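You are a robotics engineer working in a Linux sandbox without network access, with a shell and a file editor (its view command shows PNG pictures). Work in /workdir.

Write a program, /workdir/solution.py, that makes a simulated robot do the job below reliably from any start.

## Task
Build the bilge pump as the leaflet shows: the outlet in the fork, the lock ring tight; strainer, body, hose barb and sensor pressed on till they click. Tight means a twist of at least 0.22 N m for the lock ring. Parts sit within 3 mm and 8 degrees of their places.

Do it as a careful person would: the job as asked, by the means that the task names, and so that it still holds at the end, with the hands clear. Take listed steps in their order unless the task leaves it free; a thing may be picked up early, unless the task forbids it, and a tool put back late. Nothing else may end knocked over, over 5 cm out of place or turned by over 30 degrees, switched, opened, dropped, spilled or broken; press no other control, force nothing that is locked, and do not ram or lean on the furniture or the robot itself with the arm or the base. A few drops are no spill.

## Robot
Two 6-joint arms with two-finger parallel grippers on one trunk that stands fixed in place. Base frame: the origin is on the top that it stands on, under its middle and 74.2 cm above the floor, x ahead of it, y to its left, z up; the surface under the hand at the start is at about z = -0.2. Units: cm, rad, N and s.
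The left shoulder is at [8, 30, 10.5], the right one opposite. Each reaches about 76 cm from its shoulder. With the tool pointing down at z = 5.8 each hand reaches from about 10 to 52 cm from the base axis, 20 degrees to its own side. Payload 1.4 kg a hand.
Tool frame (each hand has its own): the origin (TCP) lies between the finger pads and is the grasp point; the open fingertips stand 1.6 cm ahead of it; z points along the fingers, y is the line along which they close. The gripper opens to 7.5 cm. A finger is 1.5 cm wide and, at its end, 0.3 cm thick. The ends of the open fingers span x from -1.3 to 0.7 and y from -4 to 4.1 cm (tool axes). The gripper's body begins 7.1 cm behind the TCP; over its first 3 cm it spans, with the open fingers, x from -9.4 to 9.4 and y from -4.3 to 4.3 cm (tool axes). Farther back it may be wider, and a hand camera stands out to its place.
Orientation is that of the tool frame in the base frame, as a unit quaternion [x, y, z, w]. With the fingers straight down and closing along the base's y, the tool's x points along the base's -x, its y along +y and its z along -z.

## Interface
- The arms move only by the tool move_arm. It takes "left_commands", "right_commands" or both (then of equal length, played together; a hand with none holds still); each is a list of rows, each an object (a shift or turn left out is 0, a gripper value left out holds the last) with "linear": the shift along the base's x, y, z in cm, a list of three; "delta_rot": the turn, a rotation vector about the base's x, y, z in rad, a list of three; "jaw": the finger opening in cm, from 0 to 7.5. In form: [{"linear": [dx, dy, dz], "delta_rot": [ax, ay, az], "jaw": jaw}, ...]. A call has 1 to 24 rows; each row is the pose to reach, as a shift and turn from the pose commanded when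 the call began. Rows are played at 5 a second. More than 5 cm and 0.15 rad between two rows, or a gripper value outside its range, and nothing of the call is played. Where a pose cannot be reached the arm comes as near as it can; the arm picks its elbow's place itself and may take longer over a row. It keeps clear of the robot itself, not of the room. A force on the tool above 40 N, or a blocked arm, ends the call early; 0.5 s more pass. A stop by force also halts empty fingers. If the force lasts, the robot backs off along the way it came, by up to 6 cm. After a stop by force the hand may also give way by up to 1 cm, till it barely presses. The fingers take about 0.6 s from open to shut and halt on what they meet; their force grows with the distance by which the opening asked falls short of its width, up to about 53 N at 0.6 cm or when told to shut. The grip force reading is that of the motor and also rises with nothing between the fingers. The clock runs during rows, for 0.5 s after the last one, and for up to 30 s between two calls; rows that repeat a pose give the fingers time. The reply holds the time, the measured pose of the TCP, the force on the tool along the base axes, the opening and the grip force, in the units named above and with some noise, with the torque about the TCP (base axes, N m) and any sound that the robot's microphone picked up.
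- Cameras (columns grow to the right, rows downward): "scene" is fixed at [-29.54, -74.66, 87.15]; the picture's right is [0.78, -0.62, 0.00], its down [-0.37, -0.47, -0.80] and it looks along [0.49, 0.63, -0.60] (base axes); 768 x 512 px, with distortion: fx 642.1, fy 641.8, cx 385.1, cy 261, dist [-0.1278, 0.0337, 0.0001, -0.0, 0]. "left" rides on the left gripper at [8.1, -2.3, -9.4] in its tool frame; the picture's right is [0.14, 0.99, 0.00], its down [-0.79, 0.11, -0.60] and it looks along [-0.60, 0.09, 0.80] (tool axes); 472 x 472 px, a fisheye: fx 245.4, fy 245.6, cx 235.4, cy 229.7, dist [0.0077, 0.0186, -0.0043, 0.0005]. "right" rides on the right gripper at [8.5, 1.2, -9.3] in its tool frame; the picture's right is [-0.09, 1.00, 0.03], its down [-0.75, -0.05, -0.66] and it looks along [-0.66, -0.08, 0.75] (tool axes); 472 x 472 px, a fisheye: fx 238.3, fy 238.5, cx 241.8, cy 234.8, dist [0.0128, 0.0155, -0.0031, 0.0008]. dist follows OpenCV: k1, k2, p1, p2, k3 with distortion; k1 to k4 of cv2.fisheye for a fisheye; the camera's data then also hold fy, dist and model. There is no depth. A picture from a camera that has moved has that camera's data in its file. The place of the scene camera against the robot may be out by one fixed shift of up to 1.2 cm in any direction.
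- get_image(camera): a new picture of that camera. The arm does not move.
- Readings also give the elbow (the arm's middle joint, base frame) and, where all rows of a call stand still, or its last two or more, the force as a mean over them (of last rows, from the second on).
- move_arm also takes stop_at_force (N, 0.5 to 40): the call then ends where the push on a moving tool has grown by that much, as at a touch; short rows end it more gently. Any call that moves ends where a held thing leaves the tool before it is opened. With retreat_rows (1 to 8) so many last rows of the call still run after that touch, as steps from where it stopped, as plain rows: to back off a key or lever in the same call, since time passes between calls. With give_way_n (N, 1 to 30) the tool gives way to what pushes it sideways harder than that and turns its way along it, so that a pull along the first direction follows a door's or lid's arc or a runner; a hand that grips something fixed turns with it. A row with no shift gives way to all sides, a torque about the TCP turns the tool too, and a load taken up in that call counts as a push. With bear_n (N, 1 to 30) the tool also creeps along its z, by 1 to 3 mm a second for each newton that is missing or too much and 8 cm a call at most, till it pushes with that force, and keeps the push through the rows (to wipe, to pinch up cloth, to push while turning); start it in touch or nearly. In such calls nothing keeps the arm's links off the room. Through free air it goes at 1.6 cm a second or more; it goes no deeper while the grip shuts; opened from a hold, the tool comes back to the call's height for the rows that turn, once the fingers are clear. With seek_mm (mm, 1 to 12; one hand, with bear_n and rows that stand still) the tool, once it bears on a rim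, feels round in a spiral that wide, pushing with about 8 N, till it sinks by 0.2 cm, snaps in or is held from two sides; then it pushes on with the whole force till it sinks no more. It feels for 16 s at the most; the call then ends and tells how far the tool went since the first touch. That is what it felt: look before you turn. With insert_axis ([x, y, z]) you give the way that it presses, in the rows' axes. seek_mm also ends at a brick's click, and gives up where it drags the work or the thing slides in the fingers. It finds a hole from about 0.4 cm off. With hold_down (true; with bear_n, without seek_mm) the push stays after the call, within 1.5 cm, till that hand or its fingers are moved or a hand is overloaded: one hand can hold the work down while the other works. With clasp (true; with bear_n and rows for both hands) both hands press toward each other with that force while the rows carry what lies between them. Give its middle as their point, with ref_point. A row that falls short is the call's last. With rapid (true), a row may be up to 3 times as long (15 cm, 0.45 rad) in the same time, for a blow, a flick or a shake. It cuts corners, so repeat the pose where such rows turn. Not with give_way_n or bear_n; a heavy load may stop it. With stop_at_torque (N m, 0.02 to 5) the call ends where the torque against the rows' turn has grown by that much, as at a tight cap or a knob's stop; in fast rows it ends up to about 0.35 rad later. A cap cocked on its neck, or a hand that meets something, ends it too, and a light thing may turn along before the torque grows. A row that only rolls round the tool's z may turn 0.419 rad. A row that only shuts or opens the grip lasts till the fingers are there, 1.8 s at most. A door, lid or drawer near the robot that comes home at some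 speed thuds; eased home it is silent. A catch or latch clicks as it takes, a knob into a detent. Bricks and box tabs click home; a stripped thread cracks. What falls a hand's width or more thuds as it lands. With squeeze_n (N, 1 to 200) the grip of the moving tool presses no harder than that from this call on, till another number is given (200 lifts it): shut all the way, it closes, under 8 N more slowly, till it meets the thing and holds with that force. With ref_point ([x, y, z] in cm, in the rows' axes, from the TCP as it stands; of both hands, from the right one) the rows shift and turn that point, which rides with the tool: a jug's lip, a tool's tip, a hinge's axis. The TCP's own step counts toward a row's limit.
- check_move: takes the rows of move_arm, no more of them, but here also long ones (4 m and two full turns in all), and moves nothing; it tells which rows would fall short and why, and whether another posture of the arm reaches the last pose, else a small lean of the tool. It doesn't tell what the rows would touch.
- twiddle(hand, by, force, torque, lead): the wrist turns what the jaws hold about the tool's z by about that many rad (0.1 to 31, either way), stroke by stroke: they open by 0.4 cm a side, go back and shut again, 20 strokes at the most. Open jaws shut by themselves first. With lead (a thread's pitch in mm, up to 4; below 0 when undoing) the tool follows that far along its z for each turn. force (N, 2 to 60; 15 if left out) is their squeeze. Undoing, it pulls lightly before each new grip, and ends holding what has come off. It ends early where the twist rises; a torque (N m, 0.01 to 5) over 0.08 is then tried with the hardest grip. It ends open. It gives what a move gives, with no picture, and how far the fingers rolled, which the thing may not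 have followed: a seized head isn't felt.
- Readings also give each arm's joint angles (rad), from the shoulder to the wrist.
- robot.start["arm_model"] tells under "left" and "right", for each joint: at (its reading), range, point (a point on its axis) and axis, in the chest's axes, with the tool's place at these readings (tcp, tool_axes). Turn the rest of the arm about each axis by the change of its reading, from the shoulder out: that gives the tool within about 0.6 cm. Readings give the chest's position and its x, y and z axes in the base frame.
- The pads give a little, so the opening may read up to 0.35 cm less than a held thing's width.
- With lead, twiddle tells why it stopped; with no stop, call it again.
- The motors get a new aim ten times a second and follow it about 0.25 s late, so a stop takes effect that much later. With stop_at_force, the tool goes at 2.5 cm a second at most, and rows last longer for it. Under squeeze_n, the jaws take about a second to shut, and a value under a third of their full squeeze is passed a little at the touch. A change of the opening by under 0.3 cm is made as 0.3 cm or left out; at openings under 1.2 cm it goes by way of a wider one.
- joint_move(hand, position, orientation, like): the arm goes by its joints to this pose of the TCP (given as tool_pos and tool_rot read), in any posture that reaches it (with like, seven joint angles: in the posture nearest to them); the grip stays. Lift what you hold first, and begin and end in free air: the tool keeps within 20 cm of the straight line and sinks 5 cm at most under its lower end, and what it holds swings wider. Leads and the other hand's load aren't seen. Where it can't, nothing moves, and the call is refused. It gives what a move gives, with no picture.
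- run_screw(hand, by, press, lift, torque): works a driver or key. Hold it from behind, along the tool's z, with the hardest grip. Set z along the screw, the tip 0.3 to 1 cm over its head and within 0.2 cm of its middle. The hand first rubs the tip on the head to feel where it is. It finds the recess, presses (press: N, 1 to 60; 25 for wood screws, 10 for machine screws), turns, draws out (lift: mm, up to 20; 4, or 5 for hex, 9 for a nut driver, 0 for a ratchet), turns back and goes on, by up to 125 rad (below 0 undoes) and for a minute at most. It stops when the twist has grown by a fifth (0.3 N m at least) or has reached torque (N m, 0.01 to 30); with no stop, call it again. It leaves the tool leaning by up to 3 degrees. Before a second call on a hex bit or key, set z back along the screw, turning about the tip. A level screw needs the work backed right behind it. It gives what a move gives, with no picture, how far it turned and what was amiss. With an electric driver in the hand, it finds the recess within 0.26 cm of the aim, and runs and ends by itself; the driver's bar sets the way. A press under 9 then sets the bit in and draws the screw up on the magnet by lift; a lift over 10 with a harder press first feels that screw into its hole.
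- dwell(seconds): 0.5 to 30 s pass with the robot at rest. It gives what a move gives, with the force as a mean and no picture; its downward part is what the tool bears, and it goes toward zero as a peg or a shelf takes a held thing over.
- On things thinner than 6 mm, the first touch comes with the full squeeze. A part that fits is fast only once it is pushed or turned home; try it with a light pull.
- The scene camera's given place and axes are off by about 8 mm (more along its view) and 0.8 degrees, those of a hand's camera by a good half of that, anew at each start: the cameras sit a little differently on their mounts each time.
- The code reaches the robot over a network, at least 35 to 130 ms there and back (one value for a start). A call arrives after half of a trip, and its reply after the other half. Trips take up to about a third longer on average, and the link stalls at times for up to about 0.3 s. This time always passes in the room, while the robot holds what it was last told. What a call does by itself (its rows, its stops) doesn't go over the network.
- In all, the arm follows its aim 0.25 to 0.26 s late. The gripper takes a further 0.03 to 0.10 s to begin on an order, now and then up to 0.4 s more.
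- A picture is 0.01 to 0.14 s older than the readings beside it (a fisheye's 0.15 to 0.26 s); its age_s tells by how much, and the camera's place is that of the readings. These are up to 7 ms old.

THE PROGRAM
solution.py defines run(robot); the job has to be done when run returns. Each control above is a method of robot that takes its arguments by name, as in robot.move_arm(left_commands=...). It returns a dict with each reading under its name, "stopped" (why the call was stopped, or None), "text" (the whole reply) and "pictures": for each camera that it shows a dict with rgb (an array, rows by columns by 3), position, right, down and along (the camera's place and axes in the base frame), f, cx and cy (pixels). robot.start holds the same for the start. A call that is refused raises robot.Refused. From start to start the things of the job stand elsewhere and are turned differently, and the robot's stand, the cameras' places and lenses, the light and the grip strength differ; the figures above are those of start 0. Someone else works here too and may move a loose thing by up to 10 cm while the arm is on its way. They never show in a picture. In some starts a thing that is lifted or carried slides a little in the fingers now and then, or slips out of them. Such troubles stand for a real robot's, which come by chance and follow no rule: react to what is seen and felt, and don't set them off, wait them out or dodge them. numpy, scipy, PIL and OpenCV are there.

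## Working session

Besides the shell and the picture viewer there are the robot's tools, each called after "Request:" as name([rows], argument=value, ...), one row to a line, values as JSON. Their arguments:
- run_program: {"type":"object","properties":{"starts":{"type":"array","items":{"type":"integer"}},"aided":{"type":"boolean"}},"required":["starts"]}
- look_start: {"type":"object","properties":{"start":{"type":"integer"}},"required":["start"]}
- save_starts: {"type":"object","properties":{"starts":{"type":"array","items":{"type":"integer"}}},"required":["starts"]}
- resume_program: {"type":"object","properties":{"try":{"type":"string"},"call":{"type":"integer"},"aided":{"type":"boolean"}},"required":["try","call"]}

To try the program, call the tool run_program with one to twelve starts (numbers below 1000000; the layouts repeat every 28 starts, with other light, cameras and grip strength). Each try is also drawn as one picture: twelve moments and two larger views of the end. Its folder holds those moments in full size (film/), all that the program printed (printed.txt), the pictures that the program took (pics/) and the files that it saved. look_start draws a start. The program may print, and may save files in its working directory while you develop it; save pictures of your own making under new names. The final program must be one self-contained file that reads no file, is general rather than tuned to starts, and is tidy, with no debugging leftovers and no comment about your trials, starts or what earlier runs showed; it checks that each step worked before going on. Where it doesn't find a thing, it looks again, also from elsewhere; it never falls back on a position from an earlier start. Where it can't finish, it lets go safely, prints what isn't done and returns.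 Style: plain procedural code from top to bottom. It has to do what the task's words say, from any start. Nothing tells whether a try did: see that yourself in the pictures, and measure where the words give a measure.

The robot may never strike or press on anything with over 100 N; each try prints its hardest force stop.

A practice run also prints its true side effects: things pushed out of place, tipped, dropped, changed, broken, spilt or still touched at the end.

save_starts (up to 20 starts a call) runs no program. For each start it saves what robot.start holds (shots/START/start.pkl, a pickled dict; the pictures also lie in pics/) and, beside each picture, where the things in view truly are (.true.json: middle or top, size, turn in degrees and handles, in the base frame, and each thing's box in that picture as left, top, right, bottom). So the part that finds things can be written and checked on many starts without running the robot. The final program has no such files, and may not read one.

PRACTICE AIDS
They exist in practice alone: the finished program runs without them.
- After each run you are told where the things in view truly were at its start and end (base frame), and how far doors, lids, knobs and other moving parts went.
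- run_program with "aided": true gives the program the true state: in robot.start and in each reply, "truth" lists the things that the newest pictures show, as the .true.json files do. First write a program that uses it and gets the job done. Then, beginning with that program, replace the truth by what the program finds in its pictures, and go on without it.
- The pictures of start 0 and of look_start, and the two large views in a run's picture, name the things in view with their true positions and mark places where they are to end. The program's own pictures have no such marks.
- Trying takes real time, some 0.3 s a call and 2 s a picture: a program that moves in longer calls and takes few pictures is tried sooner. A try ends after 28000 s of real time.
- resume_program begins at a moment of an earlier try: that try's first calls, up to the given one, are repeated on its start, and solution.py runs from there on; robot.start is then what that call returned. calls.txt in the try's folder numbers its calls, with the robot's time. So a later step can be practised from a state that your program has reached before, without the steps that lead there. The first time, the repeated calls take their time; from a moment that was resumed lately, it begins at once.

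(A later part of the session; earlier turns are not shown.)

```bash
cd /workdir && cat src/10_geometry.py src/30_shapes.py src/40_kinematics.py
```

```text
# ---------------------------------------------------------------- poses

def rot(vector):
    return cv2.Rodrigues(np.asarray(vector, float))[0]


def pose(R=np.eye(3), p=(0, 0, 0)):
    T = np.eye(4)
    T[:3, :3], T[:3, 3] = R, p
    return T


def shift(x=0.0, y=0.0, z=0.0):
    return pose(p=(x, y, z))


def upright(p, yaw=0.0):
    return pose(rot([0, 0, yaw]), p)


def apply(T, points):
    return points @ T[:3, :3].T + T[:3, 3]


def twist(x):
    """The pose of a shift x[:3] and a rotation vector x[3:]."""
    return pose(rot(x[3:]), x[:3])


def untwist(T):
    return np.r_[T[:3, 3], Rotation.from_matrix(T[:3, :3]).as_rotvec()]


def adjoint(T):
    """Carries a small twist from the frame T into the frame that T is given in."""
    R = T[:3, :3]
    return np.block([[R, np.cross(T[:3, 3], R.T).T], [np.zeros((3, 3)), R]])


def spread(*sigmas):
    """The covariance of a twist with these six standard deviations."""
    return np.diag(np.square(sigmas))


def unit(v):
    return v / (np.linalg.norm(v, axis=-1, keepdims=True) + 1e-12)


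def wrap(angle):
    return (angle + np.pi) % (2 * np.pi) - np.pi


def heading(v):
    return np.arctan2(v[1], v[0])


# ---------------------------------------------------------------- the pump and the gripper (cm)
# Each part has its origin in the middle of its underside. The plate's origin lies on the table
# under the boss, with x towards the cradle. The common scale of all these is measured.

OUTLET_X, CRADLE_X, PLATE_TOP = 5.61, 12.57, 0.55


def pump_shapes():
    sides = (-1, 1)
    fittings = [lathe(STEEL, [(0, 0), (1.14, 0), (1.14, 0.33), (0, 0.33)]),
                block(STEEL, (5.07, 6.25), (-1.31, 1.31), (0, 2.31))]
    for a in sides:
        fittings += [block(STEEL, (5.07, 6.25), (1.31 * a, 1.89 * a), (0, 3.4)),
                     block(BLACK, (CRADLE_X - 2.09, CRADLE_X + 2.09), (2.69 * a, 3.09 * a), (0, 0.81)),
                     block(BLACK, (CRADLE_X + 1.69 * a, CRADLE_X + 2.09 * a), (-3.09, 3.09), (0, 0.81))]
    corner = [(1.59, 2.41, 0), (1.41, 2.59, 0), (1.59, 2.41, 3.42), (1.41, 2.59, 3.42), (1.41, 2.41, 3.6)]
    return {
        "plate": [block(STEEL, (-4.93, 16.03), (-4.78, 4.78), (0, PLATE_TOP))] + placed(fittings, shift(z=PLATE_TOP)),
        "strainer": [lathe(BLUE, [(0, 0), (3, 0), (3, 1.93), (2.65, 1.93), (2.65, 0.81), (0.19, 0.81, STEEL),
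                                  (0.19, 2.3, STEEL), (0, 2.6)])],
        "impeller": [lathe(BLACK, [(0.23, 0), (1.68, 0), (1.68, 0.11), (0.66, 0.11), (0.66, 2.58), (0.23, 2.58)])],
        "body": [lathe(WHITE, [(1.92, 0), (2.607, 0), (2.607, 5.65), (2.15, 5.65), (2.15, 6), (1.92, 6)]),
                 lathe(WHITE, [(0, 1.85), (1.2, 1.85), (1.2, 4.84), (0.81, 4.84), (0.81, 3.4), (0, 3.4)],
                       shift(OUTLET_X)),
                 lathe(WHITE, [(0, 2.2), (0.9, 2.2), (0.9, 4.72), (0, 4.72)],
                       pose(rot([0, np.pi / 2, 0]), (0, 0, 2.63)))],
        "seal ring": [lathe(ORANGE, [(2.2, 0), (2.4, 0), (2.645, 0.2), (2.645, 0.4), (2.4, 0.6), (2.2, 0.6)])],
        "cartridge": [lathe(RED, [(0, 0, BLACK), (1.72, 0, BLACK), (1.72, 2), (2.6, 2), (2.6, 2.38), (1.963, 2.38),
                                  (1.963, 3.58, WHITE), (1.963, 4.6), (1.963, 5.93), (1.71, 6.4), (0, 6.4)])],
        "lock ring": [lathe(BLACK, [(2.65, 0), (2.966, 0), (2.966, 1.99), (2.044, 1.99), (2.044, 1.7), (2.65, 1.7)])],
        "insert": [lathe(GREEN, [(0, 0), (0.675, 0), (0.675, 0.79), (1.15, 0.79), (1.15, 1.08), (0.584, 1.08),
                                 (0.584, 2), (0.26, 2.4), (0, 2.4)])],
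        "hose barb": [lathe(GREY, [(1.23, 0), (1.594, 0), (1.594, 1.68), (1.005, 1.68), (1.005, 3.7), (0.94, 4.4),
                                   (0.68, 4.4), (0.68, 1.3), (1.23, 1.3)])],
        "sensor": [hull(YELLOW, [(a * x, b * y, z) for a in sides for b in sides for x, y, z in corner])]
                  + [lathe(BLACK, [(0, 3.4), (0.58, 3.61), (0, 3.61)], shift(y=1.2 * a)) for a in sides]}


def finger_shapes(side, jaw):
    """The two fingers in the tool frame."""
    shape = []
    for sign, root in ((side, -6.7), (-side, -5.97)):
        tip = [(0.77, 0, 1.6), (0.77, 0.27, 1.6), (-0.43, 0, 1.6), (-0.43, 0.15, 1.6)]
        waist = [(0.77, 0.08, -1.07), (0.77, 0.75, -1.07), (-2.76, 0.08, -1.07), (-2.76, 0.23, -1.07)]
        back = [(0.77, 2.51, -5.29), (-6.41, 0.37, -5)] + list(itertools.product((0.77, -6.41), (0.37, 2.51), [root]))
        shape += [hull(BLACK, [(x - 0.13, sign * (jaw / 2 + y), z - 0.1) for x, y, z in waist + end])
                  for end in (tip, back)]
    return shape


def palm_shapes(side):
    return [block(BLACK, (-9, -1.6), (-6.5, 6.5), (-20, -6)), block(BLACK, (-9, 0.6), (-4 * side, 6.5 * side), (-20, -6))]


# How each thing looks from above: its paint, the inner and outer radius of its patch, the height
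# of that patch, and into how many different headings it has to be turned to be recognised.
LOOKS = {"plate": (STEEL, 0, 7, 0.5, 12), "strainer": (BLUE, 0, 3, 1.2, 1), "impeller": (BLACK, 0, 1.6, 0.8, 1),
         "body": (WHITE, 0, 3.4, 3, 12), "seal ring": (ORANGE, 2, 2.8, 0.3, 1), "cartridge": (RED, 0, 2.5, 4.3, 1),
         "lock ring": (BLACK, 1.5, 3, 1.3, 1), "insert": (GREEN, 0, 1.1, 1.2, 1), "hose barb": (GREY, 0, 1.9, 1.4, 1),
         "sensor": (YELLOW, 0, 2.5, 2.4, 7)}
# The other ways than upright in which a part can rest: its tilt, and its turn about its own axis.
RESTS = {"strainer": [(3.14, 0), (1.57, 0)], "impeller": [(2.1, 0)], "body": [(1.57, 1.32), (1.57, -1.32)],
         "seal ring": [], "cartridge": [(1.75, 0)], "lock ring": [(3.14, 0), (1.57, 0)], "insert": [(1.03, 0), (2.12, 0)],
         "hose barb": [(1.795, 0)], "sensor": [(1.57, 0), (1.57, 1.57), (3.14, 0)]}


# ---------------------------------------------------------------- arms and their calibration
# The joint readings are off by errors that are learnt from pictures of the plate. The estimate
# holds the plate (x, y, z, yaw), the log of the scale, and five rows of six errors for each arm:
# joint offsets, sag, backlash, the twist of its base and the twist of its tool.

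JOINTS = [0, 1, 3, 4, 5, 6]
DOWN = np.diag([-1.0, 1, -1])
ERROR_SIGMAS = np.array([[0.02, 0.02, 0.02, 0.04, 0.04, 0.04], [1e-4, 0.02, 0.02, 0.02, 0.01, 1e-4], [0.002] * 6,
                         [0.4] * 3 + [0.007] * 3, [0.06] * 3 + [0.004] * 3])


def frame_of(axes, position):
    u, _, v = np.linalg.svd(np.array(axes, float).T)
    return pose(u @ v, position)


def camera_reading(picture):
    return frame_of([picture["right"], picture["down"], picture["along"]], picture["position"])


def make_arm(start, name, first_error):
    model, chest = start["arm_model"][name], np.array(start["chest position"])
    at, limits, points, axes = (np.array(model[key])[JOINTS] for key in ("at", "range", "point", "axis"))
    tool = frame_of(model["tool_axes"], model["tcp"] + chest)
    mount = inv(tool) @ camera_reading(start["pictures"][name])
    return SimpleNamespace(name=name, side=1 if name == "left" else -1, at=at, limits=limits, points=points + chest,
                           axes=unit(axes), tool=tool, given_mount=mount, mount=mount, gains=np.ones(3), wood=None,
                           errors=slice(first_error, first_error + ERROR_SIGMAS.size), q=at.copy(), aim=at.copy(),
                           play=np.zeros(6), jaw=start[name + "_gripper_width"], held=None)


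def forward(arm, q):
    """The tool's pose and Jacobian at these joint angles."""
    T, axes, points = np.eye(4), [], []
    for axis, point, angle in zip(arm.axes, arm.points, q - arm.at):
        axes.append(T[:3, :3] @ axis)
        points.append(apply(T, point))
        R = rot(axis * angle)
        T = T @ pose(R, point - R @ point)
    T = T @ arm.tool
    return T, np.vstack([np.cross(axes, T[:3, 3] - points).T, np.transpose(axes)])


def angle_about(axis, a, b):
    return np.arctan2(np.linalg.det([axis, a, b]), a @ b - (axis @ a) * (axis @ b))


def inverse(arm, T):
    """The joint angles of a tool pose, or None beyond the arm's length."""
    base, shoulder, elbow, wrist, p4, p5 = arm.points
    up, pitch_axis, _, _, yaw_axis, roll_axis = arm.axes
    centre = p5 + roll_axis * ((p4 - p5) @ roll_axis)
    motion = T @ inv(arm.tool)
    swing = angle_about(up, centre - base, apply(motion, centre) - base)
    back = rot(-up * swing)
    M, normal = back @ motion[:3, :3], np.cross(pitch_axis, [roll_axis, back @ motion[:3, :3] @ roll_axis])
    new_yaw_axis = unit(normal[1]) * np.sign(normal[0] @ yaw_axis)
    pitch = angle_about(pitch_axis, yaw_axis, new_yaw_axis)
    pitched = rot(pitch_axis * pitch)
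    span = back @ (apply(motion, centre) - base) + base + pitched @ (wrist - centre) - shoulder
    upper, fore = elbow - shoulder, wrist - elbow
    cosine = (span @ span - upper @ upper - fore @ fore) / (2 * np.sqrt((upper @ upper) * (fore @ fore)))
    if abs(cosine) > 1:
        return None
    bend = np.arccos(cosine) - angle_about(pitch_axis, upper, fore)
    lean = angle_about(pitch_axis, upper + rot(pitch_axis * bend) @ fore, span)
    return arm.at + [swing, lean, bend, pitch - lean - bend,
                     angle_about(yaw_axis, roll_axis, pitched.T @ M @ roll_axis),
                     angle_about(roll_axis, M.T @ new_yaw_axis, yaw_axis)]


def joint_room(arm, q):
    return -1.0 if q is None else min((q - arm.limits[:, 0]).min(), (arm.limits[:, 1] - q).min())


def self_room(arm, q):
    """The room in cm between the hand and the robot's own foot, upper arm and trunk."""
    base, shoulder, elbow = arm.points[:3]
    swing, lean = (rot(axis * angle) for axis, angle in zip(arm.axes[:2], q - arm.at))
    upper = base + (shoulder - base + np.outer((0, 0.2, 0.4), lean @ (elbow - shoulder))) @ swing.T
    body = np.vstack([base, upper, np.outer((3, 6.3, 11, 16, 21), [0, 0, 1])])
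    hand = np.array([(-0.7, 3.5, -1.5), (-0.7, -3.5, -1.5), (0, 5.1, -5.3), (0, -5.1, -5.3), (-6.9, 4.1, -5.5),
                     (-6.9, -4.1, -5.5), (-4, 0, -15.5), (-5, 0, -24), arm.given_mount[:3, 3] + [0, 0, 2.2]])
    distances = np.linalg.norm(apply(forward(arm, q)[0], hand)[:, None] - body, axis=2)
    distances -= [3.8, 3.8, 2.6, 2.6, 3.6, 3.6, 1.2, 1.2, 1.2]
    return (distances.min(1) - [2.5, 2.5, 2, 2, 2.8, 2.8, 3.5, 3, 1.5]).min()


def gravity_levers(arm, q):
    T, J = forward(arm, q)
    weight = T[:3, :3] @ [-4.4, 0, -14]
    return (J[2] + J[3] * weight[1] - J[4] * weight[0]) / 30


def true_tool(arm, estimate, q, play):
    offsets, sag, backlash, base, tool = estimate[arm.errors].reshape(-1, 6)
    return twist(base) @ forward(arm, q + offsets + sag * gravity_levers(arm, q) + backlash * play)[0] @ twist(tool)


def tool_pose(job, arm):
    return true_tool(arm, job.estimate, arm.q, arm.play)


def joints_for(job, arm, T, play=0):
    """The joint readings at which the tool truly has the pose T, or None."""
    offsets, sag, backlash, base, tool = job.estimate[arm.errors].reshape(-1, 6)
    q = inverse(arm, inv(twist(base)) @ T @ inv(twist(tool)))
    return None if q is None else q - offsets - sag * gravity_levers(arm, q - offsets) - backlash * play


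def plate_pose(estimate):
    return upright(estimate[:3], estimate[3])


def camera_pose(view, estimate):
    return true_tool(view.arm, estimate, view.q, view.play) @ view.arm.mount


def plate_in_view(job, view):
    """Where a view should show the plate, the Jacobian of that by the estimate, and its noise."""
    def predict(estimate):
        T = inv(camera_pose(view, estimate)) @ plate_pose(estimate)
        return pose(T[:3, :3], T[:3, 3] * job.scale / np.exp(estimate[4]))

    T, J = predict(job.estimate), np.zeros((6, len(job.estimate)))
    for i in np.r_[0:5, view.arm.errors]:
        J[:, i] = untwist(inv(T) @ predict(job.estimate + 1e-5 * np.eye(len(job.estimate))[i])) / 1e-5
    A = adjoint(inv(T))
    return T, J, A @ spread(0.05, 0.05, 0.05, 0.003, 0.003, 0.003) @ A.T


def learn(job, view, sighting):
    """One Kalman step on the estimate from a sighting of the plate."""
    prior = job.estimate
    for _ in range(3):
        T, J, noise = plate_in_view(job, view)
        gain = job.cov @ J.T @ np.linalg.inv(J @ job.cov @ J.T + noise + sighting.cov)
        job.estimate = prior + gain @ (untwist(inv(T) @ sighting.pose) + J @ (job.estimate - prior))
    job.cov = job.cov - gain @ J @ job.cov
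    job.cov = (job.cov + job.cov.T) / 2
```

```bash
cd /workdir && cat src/60_scene.py; cat dev/debug.py; cat dev/build.sh dev/lg.sh dev/ed.py
```

```text
# ---------------------------------------------------------------- finding things on the table

PUMP = pump_shapes()
EDGE_POINTS = {name: np.vstack([outline(solid, np.array([0, 99.0, 0]), 0.3)[0] for solid in shape])
               for name, shape in PUMP.items()}
CELL, MARGINS = 0.4, (0, 0.4, 0.8, 1.6)
GRID = np.stack(np.meshgrid(np.arange(-10, 75, CELL), np.arange(-65, 80, CELL), [0.0], indexing="ij"), -1)[:, :, 0]


def set_scale(job):
    job.scale = np.exp(job.estimate[4])
    job.shapes = {name: scaled(shape, job.scale) for name, shape in PUMP.items()}


def solids_of(job, names, T=np.eye(4)):
    return [solid for name in names for solid in placed(job.shapes[name], T @ job.places[name])]


def corners(job, name, T):
    """Points along the edges of a part at the pose T."""
    return apply(T, job.scale * EDGE_POINTS[name])


def middle(job, name, T):
    return apply(T, job.shapes[name][0]["middle"])


def tilt_of(T):
    return np.arccos(np.clip(T[2, 2], -1, 1))


def resting(job, name, spot, yaw, tilt=0.0, turn=0.0):
    """The pose of a part that stands on a spot with this heading and tilt."""
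    T = pose(rot([0, 0, yaw]) @ rot([0, tilt, 0]) @ rot([0, 0, turn]))
    return shift(*(spot - np.r_[middle(job, name, T)[:2], corners(job, name, T)[:, 2].min()])) @ T


def settled(job, name, T):
    """The resting pose on the table that is nearest to the pose T."""
    spot = np.r_[middle(job, name, T)[:2], job.estimate[2]]
    poses = [resting(job, name, spot, heading(T[:, 0]))]
    for tilt, _ in RESTS[name]:
        yaw = heading(T[:, 2])
        poses.append(resting(job, name, spot, yaw, tilt, heading((rot([0, -tilt, 0]) @ rot([0, 0, -yaw]) @ T[:3, :3])[:, 0])))
    return min(poses, key=lambda U: abs(tilt_of(U) - tilt_of(T)))


def robot_solids(job):
    """The camera pole and the arms' feet."""
    solids = [lathe(GREY, [(0, 0), (r, 0), (r, top), (0, top)]) for r, top in ((5.5, 5), (3.9, 10), (2.2, 30))]
    for arm in job.arms:
        solids += placed([block(GREY, (-4.4, 4.4), (-11, 11), (0, 1.5)), lathe(GREY, [(0, 0), (4, 0), (4, 14), (0, 14)])],
                         shift(*arm.points[0, :2]))
    return placed(solids, shift(z=job.estimate[2]))


def pump_solids(job):
    """The plate with all that is built on it, in the plate's frame."""
    return job.shapes["plate"] + [solid for name, seat in job.built.items() for solid in placed(job.shapes[name], seat)]


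def surroundings(job, name):
    """The pump and all loose parts but this one, in the base frame."""
    return placed(pump_solids(job), plate_pose(job.estimate)) + solids_of(job, set(job.places) - {name})


def uncovered(view, solids, margin):
    """A mask of the pixels that are over margin away from these solids."""
    mask = np.ones(view.lab.shape[:2], np.float32)
    for solid in solids:
        X = outline(solid, np.zeros(3), 0.5)[0]
        X = X[unit(X)[:, 2] > 0.2]
        if len(X) > 2:
            cv2.fillConvexPoly(mask, cv2.convexHull(project(view.lens, X).astype(np.int32)), 0)
    return cv2.erode(mask, np.ones((2 * margin + 1,) * 2))


def on_grid(job, view, image, height):
    """An image laid on the table's grid at this height, and the weight of each cell."""
    X = apply(inv(camera_pose(view, job.estimate)), GRID + [0, 0, job.estimate[2] + height]).astype(np.float32)
    distance = np.linalg.norm(X, axis=2)
    values = sample(view, np.dstack([image / np.float32(255), uncovered(view, view.hand, 3)]), X)
    return values[..., 0], values[..., 1] * (X[..., 2] > np.cos(FIELD) * distance) * (30 / distance) ** 3


def patches(job, name, views, count, known=()):
    """The likeliest places of a thing, by its paint, leaving out what known solids cover."""
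    paint, inner, outer, height, _ = LOOKS[name]
    total = weight = 0
    for view in views:
        mask = uncovered(view, placed(known, inv(camera_pose(view, job.estimate))), 1)
        values, weights = on_grid(job, view, view.paints[paint] * mask, height)
        total, weight = total + values * weights, weight + weights
    steps = np.arange(-int((1.6 * outer + 1.5) / CELL), int((1.6 * outer + 1.5) / CELL) + 1) * CELL
    r = np.hypot(*np.meshgrid(steps, steps))

    def mean_over(region):
        kernel = (region / region.sum()).astype(np.float32)
        return cv2.filter2D(total, -1, kernel) / (cv2.filter2D(weight, -1, kernel) + 0.1)

    surround = (r < inner - 0.6) | (r > outer + 0.8) & (r <= steps[-1])
    response = mean_over((r >= inner) & (r <= outer)) - 1.5 * mean_over(surround)
    found, least = [], max(0.05, 0.3 * response.max())
    while len(found) < count and response.max() > least:
        found.append(GRID.reshape(-1, 3)[response.argmax()] + [0, 0, job.estimate[2]])
        response[np.linalg.norm(GRID[..., :2] - found[-1][:2], axis=2) < outer + 2] = 0
    return found


def fit_loose(job, view, name, guesses, sigma, wobble=0.01):
    """Fits a loose part near one of the guessed places; the result's place is given in the base frame."""
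    eye, tipped = camera_pose(view, job.estimate), tilt_of(guesses[0]) > 0.7
    A = adjoint(inv(guesses[0]) @ shift(*middle(job, name, guesses[0])))
    tilt, yaw = max(wobble, 0.025 * tipped), 0.2 if tipped or LOOKS[name][4] > 1 else 1e-3
    scenery = placed(surroundings(job, name), inv(eye))
    found = fit(view, job.shapes[name], [inv(eye) @ guess for guess in guesses],
                A @ spread(sigma, sigma, 0.17 + 3 * wobble, tilt, tilt, yaw) @ A.T, view.hand + scenery, scenery)
    found.place = eye @ found.pose
    return found


def sight_plate(job, view):
    """Fits the plate with all that is built on it, learns from it, and returns the sighting or None."""
    T, J, noise = plate_in_view(job, view)
    cov = J @ job.cov @ J.T + noise
    blockers = view.hand + solids_of(job, job.places, inv(camera_pose(view, job.estimate)))
    found = fit(view, pump_solids(job), [T], 2 * cov, blockers)
    if found.count < 80 or found.colour < 0.3 or found.edges < 0.4:
        return None
    learn(job, view, found)
    found.pose[:3, 3] *= np.exp(job.estimate[4]) / job.scale
    set_scale(job)
    return found


def find_plate(job, views):
    """Finds the plate and calibrates both arms on it."""
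    trials = []
    for view in views:
        eye = camera_pose(view, job.estimate)
        for spot in patches(job, "plate", [view], 1, robot_solids(job)):
            guesses = [inv(eye) @ upright(spot, yaw) @ shift(-5.5) for yaw in np.arange(12) * np.pi / 6]
            A = adjoint(shift(5.5))
            found = fit(view, job.shapes["plate"], guesses, A @ spread(2, 1.2, 1.2, 0.04, 0.04, 0.2) @ A.T, view.hand)
            trials.append((found.score * found.seen, view, eye @ found.pose, found))
    score, view, T, found = max(trials, key=lambda trial: trial[0], default=(0, None, None, None))
    if score < 0.25:
        return False
    job.estimate[:4] = np.r_[T[:2, 3], job.estimate[2], heading(T[:3, 0])]
    learn(job, view, found)
    points = np.array(list(itertools.product((-5.0, 2, 9, 16), (-5, 0, 5), [0])))
    for view in best_views(job, views, apply(T, points), []):
        sight_plate(job, view)
    return True


def best_views(job, views, points, scenery):
    """The views that show these points, the best first."""
    merits = []
    for view in views:
        T = inv(camera_pose(view, job.estimate))
        seen = in_sight(view, view.hand + placed(scenery, T), apply(T, points), 2).mean()
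        merits.append(seen ** 2 / np.linalg.norm(apply(T, points.mean(0))))
    return [views[i] for i in np.argsort(merits)[::-1] if merits[i] > 0.006]


def find_part(job, name, views, least=0.15, wobble=0.01):
    """Looks for a part in these views and notes its place; tells whether it was found."""
    best, scenery = least, surroundings(job, name)
    job.places.pop(name, None)
    spots = patches(job, name, views, 5, robot_solids(job) + scenery[LOOKS[name][0] not in (WHITE, GREY):])
    for rank, spot in enumerate(spots):
        around = spot + LOOKS[name][2] * np.array([(1, 0, 0.7), (-1, 0, 0.7), (0, 1, 0.7), (0, -1, 0.7), (0, 0, 1)])
        chosen = best_views(job, views, around, scenery)[:2]
        for tilt, turn in [(0, 0)] + RESTS[name] if chosen and (rank < 2 or best < 0.4) else ():
            odds = 1 if not tilt or name == "hose barb" else 0.35 if name not in job.handled else 0.55 if tilt > 3 else 0.85
            if 0.8 * odds < best:
                continue
            count = 12 if 0 < tilt < 3 else LOOKS[name][4]
            guesses = [resting(job, name, spot, 2 * np.pi * i / count, tilt, turn) for i in range(count)]
            fits = [fit_loose(job, view, name, guesses, 0.8, wobble) for view in chosen]
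            score = odds * np.quantile([found.score * min(1, found.seen / 0.7) for found in fits], 0.7)
            debug("find", name, spot.round(1), tilt, score, [(round(f.colour, 2), round(f.edges, 2), f.count) for f in fits])
            if score > best:
                best, job.places[name] = score, max(fits, key=lambda found: found.score * found.seen).place
    return name in job.places


def map_clutter(job, views):
    """Maps the bare table, and the heights of what stands on it beside the pump's parts."""
    sums = np.zeros((3,) + GRID.shape[:2], np.float32)
    for view in views:
        known = placed(robot_solids(job) + surroundings(job, None), inv(camera_pose(view, job.estimate)))
        mask = uncovered(view, known, 4)
        for total, image in zip(sums, (255, view.paints[NONE], view.paints[WHITE])):
            total += np.prod(on_grid(job, view, image * mask, 0), 0)
    seen = sums[0] > 0.05
    bare = seen & (sums[1] > 0.35 * sums[0])
    taken = np.uint8(seen & ~bare)
    job.bare = cv2.morphologyEx(np.uint8(bare), cv2.MORPH_CLOSE, np.ones((25, 25))) > taken
    bulky = cv2.morphologyEx(taken, cv2.MORPH_OPEN, np.ones((11, 11)))
    bulky = cv2.morphologyEx(bulky, cv2.MORPH_CLOSE, np.ones((15, 15)))
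    card = cv2.blur(sums[2] * bulky, (51, 51)) > 0.5 * cv2.blur(sums[0] * bulky, (51, 51))
    leaning = bulky * np.minimum(0.5 + 2 * CELL * cv2.distanceTransform(bulky, cv2.DIST_L2, 3), 12)
    boxes = 11 * cv2.dilate(bulky * ~card, np.ones((7, 7)))
    job.clutter = np.max([1.2 * taken, leaning, boxes], 0).astype(np.float32)


def height_maps(job, name):
    """The heights of all but this part, widened by each of the MARGINS."""
    heights = job.clutter + np.float32(job.estimate[2])
    eye = np.array([30, 0, 3000.0])
    rays = unit(GRID.reshape(-1, 3) - eye)
    tops = eye[2] + rays[:, 2] * cast(robot_solids(job) + surroundings(job, name), eye, rays)[0]
    heights = np.maximum(heights, tops.reshape(heights.shape))
    return np.array([cv2.dilate(heights, cv2.getStructuringElement(cv2.MORPH_ELLIPSE, (2 * round(m / CELL) + 1,) * 2))
                     for m in MARGINS])


def cells(points):
    return tuple(np.clip(np.rint((points[:, :2] - GRID[0, 0, :2]) / CELL), 0, np.array(GRID.shape[:2]) - 1).astype(int).T)


import pickle,os
np.set_printoptions(suppress=True,linewidth=200,precision=3,legacy='1.25');cv2.setNumThreads(1)
DBG=SimpleNamespace(n=0,calls=0,t=0,log=open('log.txt','w',buffering=1),truth={},trace=open('trace.pkl','wb'))
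def debug(*a):
    if a[0]!='find' or DBG.t>60:print('%.0f'%DBG.t,*[round(x,3) if isinstance(x,float) else x for x in a],file=DBG.log)
def debug_reply(job,r):
    DBG.t=r['time_s'];x=[(k,r[k]) for k in r if not any(w in k for w in('allow','mean force','truth','_tool_','wrist_force','_torque','gripper_','joint angles','elbow','chest','time_s','text','pictures')) and r[k] is not None]
    if x:debug('   >>',x)
    pickle.dump((DBG.t,[(a.q,a.aim,r[a.name+'_wrist_force'],r[a.name+'_torque']) for a in job.arms],{n:(t.get('centre'),t.get('yaw'),t.get('tilt')) for n,t in DBG.truth.items()}),DBG.trace);DBG.trace.flush()
def debug_fit(tag,view,items,*a):
    im=cv2.resize(view.lens['rgb'][...,::-1],None,fx=2,fy=2,interpolation=cv2.INTER_CUBIC);DBG.n+=1
    for shape,f in items:
        if f is None:debug('#%d'%DBG.n,tag,'NONE');continue
        e=edgelets(view,placed(shape,f.pose),view.hand,[],4*PIXEL*np.linalg.norm(f.pose[:3,3]))
        for x,y in (project(view.lens,e.points)+.5)*2-.5:cv2.circle(im,(int(x*8),int(y*8)),7,(255,0,255),-1,cv2.LINE_AA,3)
        debug('#%d'%DBG.n,tag,'c%.2f e%.2f n%d'%(f.colour,f.edges,f.count),*a)
    cv2.putText(im:=im[::-1,::-1].copy(),'%d %s'%(DBG.n,tag),(200,330),0,.9,(0,255,255),2);cv2.imwrite('f%03d.jpg'%DBG.n,im)
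def debug_truth(job,view,name):
    t=[t for n,t in DBG.truth.items() if name in n]
    return t and ('TRUE',t[0]['centre'],t[0]['foot_top_z'],t[0].get('yaw'),t[0].get('tilt'))
class Counting:
    def __init__(s,r):s.r=r;s.start=r.start;s.Refused=r.Refused
    def __getattr__(s,k):
        def f(**kw):
            DBG.calls+=1;r=getattr(s.r,k)(**kw);DBG.truth.update({t['name']:t for t in r.get('truth') or []});return r
        return f
def debug_resume(job):
    job.robot=Counting(job.robot)
    if job.robot.start.get('resumed'):
        d,DBG.calls=min((pickle.load(open('/workdir/runs/'+f+'.pkl','rb')) for f in open('/workdir/dev/resume.txt').read().split()),key=lambda c:abs(c[0]['reply']['time_s']-job.robot.start['resumed']));vars(job).update(d);set_scale(job)
def debug_checkpoint(job,name):
    note(job,job.robot.dwell(seconds=.5))
    pickle.dump(({k:v for k,v in vars(job).items() if k!='robot'},DBG.calls),open('ck%d.pkl'%DBG.calls,'wb'));debug('CHECKPOINT',DBG.calls,name,'cpu %.0f'%time.process_time())
_run=run
def run(robot):
    if robot.start.get('time_s',1)>0:robot.start=dict(pickle.load(open('/workdir/shots/0/start.pkl','rb')),resumed=robot.start['time_s'])
    _run(robot)
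_survey=survey
def survey(job):
    if job.clutter is None:_survey(job)
_build_in=build_in
def build_in(job,name):
    if name not in job.built:_build_in(job,name)
#!/bin/bash
# dev build: with debug hooks (+ optional experiment file). final: ./dev/build.sh final
cd /workdir
if [ "$1" = final ]; then cat src/*.py | grep -v '^ *debug' > solution.py; else (echo "import os;os.environ['OMP_NUM_THREADS']=os.environ['OPENBLAS_NUM_THREADS']='1'"; cat src/*.py dev/debug.py $1) > solution.py; fi
python3 -m py_compile solution.py
#!/bin/bash
# lg.sh RUN [exclude-regex]
grep -v "${2:-settle\|plate c}" /workdir/runs/$1/log.txt | sed "s/  */ /g; s/\[ /[/g; s/ \]/]/g; s/'TRUE', //; s/\b0\././g; s/, /,/g" | uniq | cut -c1-${3:-150}
import glob
def rep(old,new,count=1):
    hits=[f for f in glob.glob('/workdir/src/*.py') if old in open(f).read()]
    assert len(hits)==1,(old,hits);s=open(hits[0]).read();assert count==0 or s.count(old)==count,(old,s.count(old));open(hits[0],'w').write(s.replace(old,new))
def fun(name,new):
    "replace a whole top-level function"
    hits=[f for f in glob.glob('/workdir/src/*.py') if '\ndef '+name+'(' in open(f).read()];assert len(hits)==1,name
    s=open(hits[0]).read();a=s.index('\ndef '+name+'(')+1;b=s.find('\n\n\n',a)
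    open(hits[0],'w').write(s[:a]+(new.strip('\n')+(s[b:] if b>0 else '\n') if new else s[b+3:]))
```

```bash
cd /workdir && dev/lg.sh 028_start12 'settle\|plate c\|gap\|offset\|held \|find \|stir\|turn ' 170 | head -120
```

```text
61 CHECKPOINT 35 strainer cpu 11
61 ===== strainer right .313 [20.103 -9.326 -.537] None
64 #1 part strainer c0.62 e0.83 n247 [-.004 .059 .022] .098 .005
67 #2 part strainer c0.64 e0.83 n287 [.014 .035 -.037] .056 .006
75 gripped strainer 5.51 5.58 60.1 ([20.2,-9.7,.4],[-.8,1.7],84.0,0)
91 >> [('heard','snap')]
96 #7 seated strainer c0.71 e0.80 n277 [.022 .014 -.022 .001 .004 -.] ([26.2,4.8,1.0],[-.2,2.2],104.0,0)
97 CHECKPOINT 70 impeller cpu 13
102 ===== impeller left .272 [14.285 11.831 -.545] None
106 #8 part impeller c0.95 e0.83 n93 [-.064 .16 -.026] .17 .005
108 #9 part impeller c0.93 e0.82 n104 [-.047 .049 -.052] .21 .004
113 gripped impeller 1.22 1.248 59.5 ([14.7,11.5,.4],[-.8,1.7],-78.0,0)
148 #14 seated impeller c0.93 e0.77 n83 [-.021 -. .03 .005 -.009 -.] ([26.2,4.8,1.8],[.5,3.0],-59.0,0)
149 CHECKPOINT 111 body cpu 14
149 ===== body left .508 [27.64 17.142 -.626] None
153 #15 part body c0.73 e0.78 n285 [-.167 -.154 .025] -.116 .005
155 #16 part body c0.70 e0.79 n315 [-.008 .046 .078] -.052 .009
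161 gripped body 4.78 4.824 59.7 ([29.2,18.1,2.0],[-.8,4.9],50.0,0)
191 >> [('heard','snap')]
196 #21 seated body c0.77 e0.77 n274 [-.076 .053 .061 . -.002 .011] ([26.4,2.8,3.4],[.5,6.2],-84.0,0)
198 CHECKPOINT 149 seal ring cpu 16
198 unreachable [16.305 29.926 1.243] [.43 -.297 2.601 .968 1.645 -.565] left hand would fall short: row 14 (row 14: the arm would meet the robot's body; short by 1.1 cm 
198 ===== seal ring left 9.925 [14.21 29.07 -.457] None
204 >> [('left hand out of reach,approached as far as the arm can',"row 23 (row 23: the arm would meet the robot's body; short by .5 cm and .017 rad)")]
204 SETBACK seal ring the arm fell short
210 CHECKPOINT 158 seal ring cpu 17
211 unreachable [16.305 29.926 1.243] [.43 -.297 2.6 .967 1.645 -.562] left hand would fall short: row 6,7,8,9,10,11,12,13,14 (row 6: the arm would meet the robot's body;
211 ===== seal ring left 11.155 [14.21 29.07 -.457] None
214 #22 part seal ring c0.49 e0.72 n157 [-.019 .136 .12] .146 .008
216 #23 part seal ring c0.66 e0.89 n152 [.017 -.03 .01] .153 .009
221 >> [('left hand out of reach,approached as far as the arm can',"row 1 (row 1: the arm would meet the robot's body; short by .3 cm and .052 rad)")]
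221 SETBACK seal ring the arm fell short
227 CHECKPOINT 176 seal ring cpu 18
227 unreachable [16.296 28.318 1.38] [-.322 -.335 2.619 .976 1.425 .765] left hand would fall short: row 13,14 (row 13: the arm would meet the robot's body; short by .4 c
227 ===== seal ring left 14.718 [14.209 29.176 -.327] None
230 #24 part seal ring c0.40 e0.64 n157 [.091 .046 .036] .19 .008
233 #25 part seal ring c0.65 e0.90 n153 [-.112 -.032 -.021] .171 .008
243 gripped seal ring .36 .417 60.2 ([15.0,28.7,-.5],[-.8,-.2],-93.0,0)
397 SETBACK seal ring it does not go in
411 CHECKPOINT 326 seal ring cpu 24
411 ===== seal ring left .747 [29.2 27.8 -.497] None
414 #43 part seal ring c0.84 e0.93 n162 [.059 -.259 .048] .033 .007
417 #44 part seal ring c0.72 e0.92 n172 [.026 .074 -.003] .024 .01
427 gripped seal ring .37 .418 59.7 ([29.8,27.0,-.5],[-.8,-.2],-124.0,0)
442 #49 seated seal ring c0.93 e0.91 n133 [.526 .344 .056 -.097 .14 -.] ([26.6,4.3,6.3],[5.3,7.3],-162.0,13)
442 SETBACK seal ring it does not sit as it should
446 >> [('left hand out of reach,approached as far as the arm can','row 1 (row 1: joint 4 at its end (1 is at the shoulder); short by .4 cm and .017 rad)')]
450 CHECKPOINT 365 seal ring cpu 27
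455 ===== seal ring right 1.087 [26.189 4.858 6.065] None
459 #50 part seal ring c0.00 e0.00 n0 [.032 -.036 -6.597] .0 .0
459 #51 part seal ring c0.88 e0.91 n142 [.03 .099 .115] 6.214 .226
462 #52 part seal ring c0.00 e0.00 n0 [.038 -.05 -6.715] .0 .0
462 #53 part seal ring c0.85 e0.89 n138 [.081 -.004 -.006] 6.215 .223
468 gripped seal ring .37 .418 60.0 ([26.5,4.4,6.3],[5.4,7.3],-162.0,12)
482 #58 seated seal ring c0.82 e0.91 n142 [-.027 .069 -.065 .024 -.011 .] ([26.2,4.8,6.1],[5.8,6.4],167.0,0)
484 CHECKPOINT 393 cartridge cpu 30
488 ===== cartridge left .44 [11.279 3.273 -.567] None
492 #59 part cartridge c0.89 e0.84 n190 [.021 .1 .079] .049 .003
494 #60 part cartridge c0.90 e0.85 n209 [-.011 .017 -.047] -.004 .004
501 gripped cartridge 3.6 3.657 59.4 ([11.6,3.0,2.2],[-.8,5.2],25.0,0)
518 #65 seated cartridge c0.86 e0.80 n206 [-.245 -.037 .113 -.003 .035 .] ([26.2,4.8,7.5],[4.5,10.5],1.0,0)
520 CHECKPOINT 426 lock ring cpu 32
525 ===== lock ring right .931 [48.998 -19.841 -.672] None
528 #66 part lock ring c0.68 e0.72 n244 [-.041 -.076 .144] .002 .008
531 #67 part lock ring c0.68 e0.73 n273 [.029 .099 -.041] -.039 .008
542 gripped lock ring 5.53 5.537 59.8 ([48.8,-20.7,.2],[-.8,1.1],-138.0,0)
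692 SETBACK lock ring the hand is blocked
703 CHECKPOINT 558 lock ring cpu 37
708 ===== lock ring left .937 [25.806 5.346 5.408] None
712 #72 part lock ring c0.00 e0.00 n0 [.004 -. -5.966] .0 .0
712 #73 part lock ring c0.91 e0.86 n91 [.102 .074 .175] 6.136 .002
715 #74 part lock ring c0.00 e0.00 n0 [-.002 -.001 -6.14] .0 .0
715 #75 part lock ring c0.92 e0.84 n102 [-.023 -.026 -.137] 5.99 .005
722 gripped lock ring 5.51 5.537 59.9 ([26.2,4.8,6.2],[5.2,7.1],-57.0,0)
723 >> [('heard','pop')]
727 #79 plate NONE
825 CHECKPOINT 640 lock ring cpu 41
830 ===== lock ring left .93 [25.903 5.329 5.424] None
834 #80 part lock ring c0.00 e0.00 n0 [. . -5.986] .0 .0
834 #81 part lock ring c0.82 e0.74 n37 [.009 -1.416 .437] 6.104 .116
837 #82 part lock ring c0.00 e0.00 n0 [-.04 .099 -6.421] -.0 .0
837 #83 part lock ring c0.84 e0.64 n48 [-.018 .001 -.141] 6.052 .083
842 gripped lock ring 5.53 5.539 60.0 ([26.2,3.1,6.6],[4.5,8.7],-17.0,20)
883 SETBACK lock ring the hand is blocked
888 CHECKPOINT 686 lock ring cpu 44
896 ===== lock ring left .929 [25.916 5.309 5.44] None
900 #88 part lock ring c0.00 e0.00 n0 [.004 .004 -5.969] -.0 .0
900 #89 part lock ring c0.90 e0.82 n144 [-.091 1.08 1.233] 7.039 .059
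903 #90 part lock ring c0.00 e0.74 n26 [.112 -.315 -7.089] .097 .002
903 #91 part lock ring c0.89 e0.82 n150 [-.005 .024 -.089] 6.936 .06
910 gripped lock ring 5.49 5.54 60.0 ([26.2,5.7,7.3],[6.1,8.4],-35.0,3)
988 #96 seated lock ring c0.77 e0.82 n153 [-.051 .009 .044 -. -. -.] ([26.2,4.8,6.3],[5.3,7.2],-24.0,0)
990 CHECKPOINT 763 insert cpu 49
995 ===== insert right .734 [32.941 -16.917 -.668] None
998 #97 part insert c0.93 e0.83 n64 [-1.263 1.655 .142] -.01 .0
998 SETBACK insert it has moved
1000 CHECKPOINT 769 insert cpu 50
1000 ===== insert right .73 [31.678 -15.262 -.526] None
1002 #98 part insert c0.00 e0.03 n65 [.009 -.001 .031] .009 .0
1002 #99 part insert c0.00 e0.03 n65 [.006 .006 .063] .037 .007
1002 SETBACK insert it is no longer where it was
1004 CHECKPOINT 774 insert cpu 51
1004 ===== insert right .707 [29.448 -12.249 -.495] None
1006 #100 part insert c0.95 e0.83 n63 [.037 .02 -.026] -.035 .0
1009 #101 part insert c0.95 e0.85 n74 [-.007 .012 .033] -.013 .001
1021 gripped insert .94 1.089 7.2 ([29.5,-12.9,.3],[-.8,1.5],-110.0,0)
1052 #110 seated insert c0.00 e0.00 n0 [-.328 .064 -2.943 .112 -.064 -.031] ([26.7,-.5,3.1],[1.9,4.2],-60.0,0)
1052 SETBACK insert it does not sit as it should
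1058 CHECKPOINT 828 insert cpu 54
1058 ===== insert right 9.97 [26.357 .442 1.722] None
1061 #111 part insert c0.00 e0.00 n0 [-.13 .061 -2.174] -.0 .0
1061 #112 part insert c0.00 e0.00 n0 [. . .] 2.094 .129
1061 SETBACK insert it is no longer where it was
1063 CHECKPOINT 833 insert cpu 55
1177 SETBACK insert it is not to be seen
1182 CHECKPOINT 901 insert cpu 68
1291 SETBACK insert it is not to be seen
1298 CHECKPOINT 968 insert cpu 84
1407 SETBACK insert it is not to be seen
1412 CHECKPOINT 1035 insert cpu 97
```

```bash
cd /workdir && dev/lg.sh 028_start12 'settle\|find ' 150 | awk '($1>=243 && $1<=300) || ($1>=542 && $1<=610) || ($1>=675 && $1<=703)' | head -130
```

```text
243 gripped seal ring .36 .417 60.2 ([15.0,28.7,-.5],[-.8,-.2],-93.0,0)
247 #26 held seal ring c0.93 e0.94 n129 [.135 -.042 -.013 .004 -.007 -.002] .36 
247 #27 plate c0.80 e0.81 n573 [.109 -.003 -.023 -.004 .001 -.] .929
247 offset [-.604 .342 1.421] ([26.5,5.4,7.4],[7.1,7.8],-43.0,1)
249 #28 held seal ring c0.85 e0.93 n128 [.161 -.025 -.04 .004 -.005 -.002] .36 
249 #29 plate c0.76 e0.83 n496 [.031 -.042 -.064 -.004 .001 -.] .929
249 offset [-.173 .356 .468] ([26.5,4.9,6.5],[6.1,6.8],-44.0,1)
257 gap [-.141 -.297 .852] 2.8 ([26.0,4.5,6.9],[6.1,7.6],-47.0,10)
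258 gap [-.064 -.353 .624] .2 ([26.0,4.4,6.6],[6.2,7.0],-44.0,3)
258 stir 1.3
260 gap [.016 -.213 .536] 2.5 ([26.0,4.4,6.6],[6.2,7.0],-44.0,3)
260 stir 2
262 gap [.084 -.273 .539] 4.2 ([26.1,4.4,6.6],[6.2,7.0],-43.0,3)
262 stir 2.6
265 gap [.104 -.165 .54] 3.5 ([26.2,4.6,6.5],[6.1,6.9],-45.0,2)
265 stir 3.1
267 gap [.155 -.261 .472] 3.9 ([26.2,4.4,6.5],[6.2,6.9],-41.0,2)
267 stir 3.5
269 gap [-.12 .1 .514] 4.5 ([26.0,4.9,6.5],[6.1,7.0],-46.0,2)
270 gap [-.062 .005 .645] -.5 ([25.9,4.9,7.1],[6.6,7.5],-47.0,3)
271 #30 held seal ring c0.86 e0.92 n128 [.141 -.036 -.013 .003 .002 -.002] .34 
271 #31 plate c0.78 e0.83 n499 [.008 -.016 -.034 -.004 -. -.] .929
271 offset [.102 .097 .643] ([26.3,4.7,6.6],[6.2,7.0],-43.0,2)
279 gap [.029 -.078 .673] 2.2 ([26.2,4.8,6.7],[5.9,7.5],-44.0,11)
280 gap [.034 -.044 .497] 3.2 ([26.2,4.7,6.5],[6.1,7.0],-44.0,3)
280 stir 1.3
282 gap [.068 -.002 .44] 2.8 ([26.2,4.7,6.5],[6.1,6.9],-44.0,3)
282 stir 2
284 gap [.131 -.022 .459] 3.8 ([26.3,4.7,6.5],[6.1,6.9],-43.0,3)
284 stir 2.6
287 gap [.255 .047 .487] 3.3 ([26.4,4.8,6.5],[6.1,6.9],-45.0,2)
287 stir 3.1
289 gap [.13 .072 .462] 4.6 ([26.2,4.8,6.5],[6.1,6.9],-41.0,2)
289 stir 3.5
291 gap [.07 .062 .429] 2.4 ([26.2,4.7,6.5],[6.1,7.0],-46.0,3)
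292 gap [-.13 -.224 .638] -2.8 ([26.1,4.6,7.0],[6.6,7.5],-47.0,4)
293 #32 held seal ring c0.87 e0.94 n128 [.138 -.022 -.006 .004 .008 -.002] .34 
293 #33 plate c0.78 e0.83 n506 [.027 -.014 -.02 -.002 -. -.001] .929
293 offset [-.111 -.016 .698] ([26.1,4.9,6.7],[6.2,7.1],-43.0,3)
300 gap [.081 -.041 .737] 2.2 ([26.3,4.7,6.8],[6.1,7.5],-43.0,10)
542 gripped lock ring 5.53 5.537 59.8 ([48.8,-20.7,.2],[-.8,1.1],-138.0,0)
547 #68 held lock ring c0.83 e0.70 n285 [-.032 -.01 -.045 -. -.002 .] 5.53 
547 #69 plate c0.79 e0.81 n517 [-.038 -.025 -.032 -.003 .001 -.] .931
547 offset [.214 .142 6.651] ([26.3,4.6,12.8],[11.9,13.8],-57.0,1)
549 #70 held lock ring c0.79 e0.69 n286 [-.035 -.014 -.044 -.001 -.004 .001] 5.53 
549 #71 plate c0.79 e0.81 n533 [-.022 -.094 -.007 -.004 .001 .002] .931
549 offset [.1 .06 5.817] ([26.2,4.7,12.0],[11.0,13.0],-58.0,1)
557 gap [.205 .18 5.619] .7 ([26.2,5.0,11.9],[10.8,12.9],-57.0,1)
558 gap [-.052 -.044 4.934] 2.8 ([25.9,4.8,11.1],[10.0,12.1],-57.0,2)
560 gap [-.021 -.055 4.113] 1.4 ([26.0,4.8,10.3],[9.3,11.4],-57.0,1)
561 gap [.023 .055 3.294] 1.5 ([26.0,4.8,9.5],[8.5,10.5],-57.0,1)
562 gap [.035 .03 2.525] 2.2 ([26.1,4.8,8.7],[7.7,9.8],-57.0,1)
563 gap [.009 .025 1.914] .5 ([26.1,4.8,8.1],[7.1,9.1],-58.0,1)
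564 gap [.063 .013 1.481] 2.7 ([26.1,4.8,7.7],[6.7,8.7],-57.0,1)
566 gap [.031 .037 1.044] 2.8 ([26.1,4.8,7.3],[6.3,8.3],-57.0,0)
566 gap [.043 .038 1.014] 7.2 ([26.1,4.8,7.3],[6.3,8.2],-57.0,0)
566 stir 1.3
569 gap [.05 .055 1.047] 2.8 ([26.1,4.8,7.3],[6.3,8.3],-57.0,0)
569 stir 2
571 gap [.052 .07 .476] -1.5 ([26.2,4.8,6.7],[5.8,7.7],-56.0,0)
583 turn .262 -.212 .09 [.108 -.037 .051] ([26.2,4.8,6.7],[5.8,7.7],-70.0,0)
585 turn .524 -.231 .11 [.111 -.063 .036] ([26.2,4.8,6.7],[5.7,7.6],-85.0,0)
586 turn .785 -.212 .07 [.089 -.061 .029] ([26.2,4.8,6.7],[5.7,7.6],-100.0,0)
587 turn 1.047 -.209 .08 [.09 -.094 .039] ([26.2,4.8,6.7],[5.7,7.6],-115.0,0)
589 turn 1.309 -.259 .07 [.08 -.086 .054] ([26.2,4.8,6.7],[5.7,7.6],-130.0,0)
590 turn 1.571 -.185 .12 [.045 -.084 .06] ([26.2,4.8,6.6],[5.7,7.6],-145.0,0)
591 turn 1.833 -.212 .12 [-.002 -.068 .03] ([26.2,4.8,6.6],[5.7,7.6],-160.0,0)
592 turn 2.094 -.258 .09 [. -.047 .047] ([26.2,4.8,6.6],[5.7,7.6],-175.0,0)
593 turn 2.356 -.181 .07 [-.013 -.047 .06] ([26.2,4.8,6.6],[5.6,7.6],170.0,0)
603 turn 2.618 -.256 .1 [.084 .023 -.044] ([26.2,4.8,6.6],[5.7,7.5],156.0,0)
604 turn 2.88 -.251 .08 [.164 -.067 -.07] ([26.2,4.8,6.6],[5.6,7.5],141.0,0)
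606 turn 3.142 -.21 .1 [.159 -.097 -.064] ([26.2,4.8,6.6],[5.6,7.5],125.0,0)
607 turn 3.403 -.168 .11 [.149 -.074 -.059] ([26.2,4.8,6.6],[5.6,7.5],110.0,0)
608 turn 3.665 -.189 .04 [.118 -.068 -.057] ([26.2,4.8,6.5],[5.6,7.5],96.0,0)
609 turn 3.927 -.185 .09 [.087 -.066 -.052] ([26.2,4.8,6.5],[5.6,7.5],80.0,0)
610 turn 4.189 -.273 .12 [.073 -.101 -.043] ([26.2,4.8,6.5],[5.6,7.5],66.0,0)
681 turn 12.043 -.209 .12 [-.012 -.011 -.023] ([26.2,4.8,6.2],[5.2,7.1],-21.0,0)
683 turn 12.305 -.323 .2 [.049 -.088 -.082] ([26.2,4.8,6.2],[5.2,7.1],-35.0,0)
684 turn 12.566 -1.174 .98 [.048 -.169 -.076] ([26.2,4.8,6.2],[5.2,7.1],-45.0,0)
685 turn 12.828 -2.092 1.88 [.012 -.185 -.072] ([26.2,4.8,6.2],[5.2,7.1],-54.0,0)
687 turn 13.09 -1.9 1.54 [.268 -.178 -.134] ([26.2,4.8,6.2],[5.2,7.1],-57.0,0)
688 turn 13.352 -1.897 1.69 [-.245 -.113 -.053] ([26.2,4.8,6.2],[5.2,7.1],-57.0,0)
690 turn 13.614 -1.334 1.21 [-1.021 -.009 .051] ([26.2,4.8,6.2],[5.2,7.1],-58.0,0)
692 SETBACK lock ring the hand is blocked
703 CHECKPOINT 558 lock ring cpu 37
```

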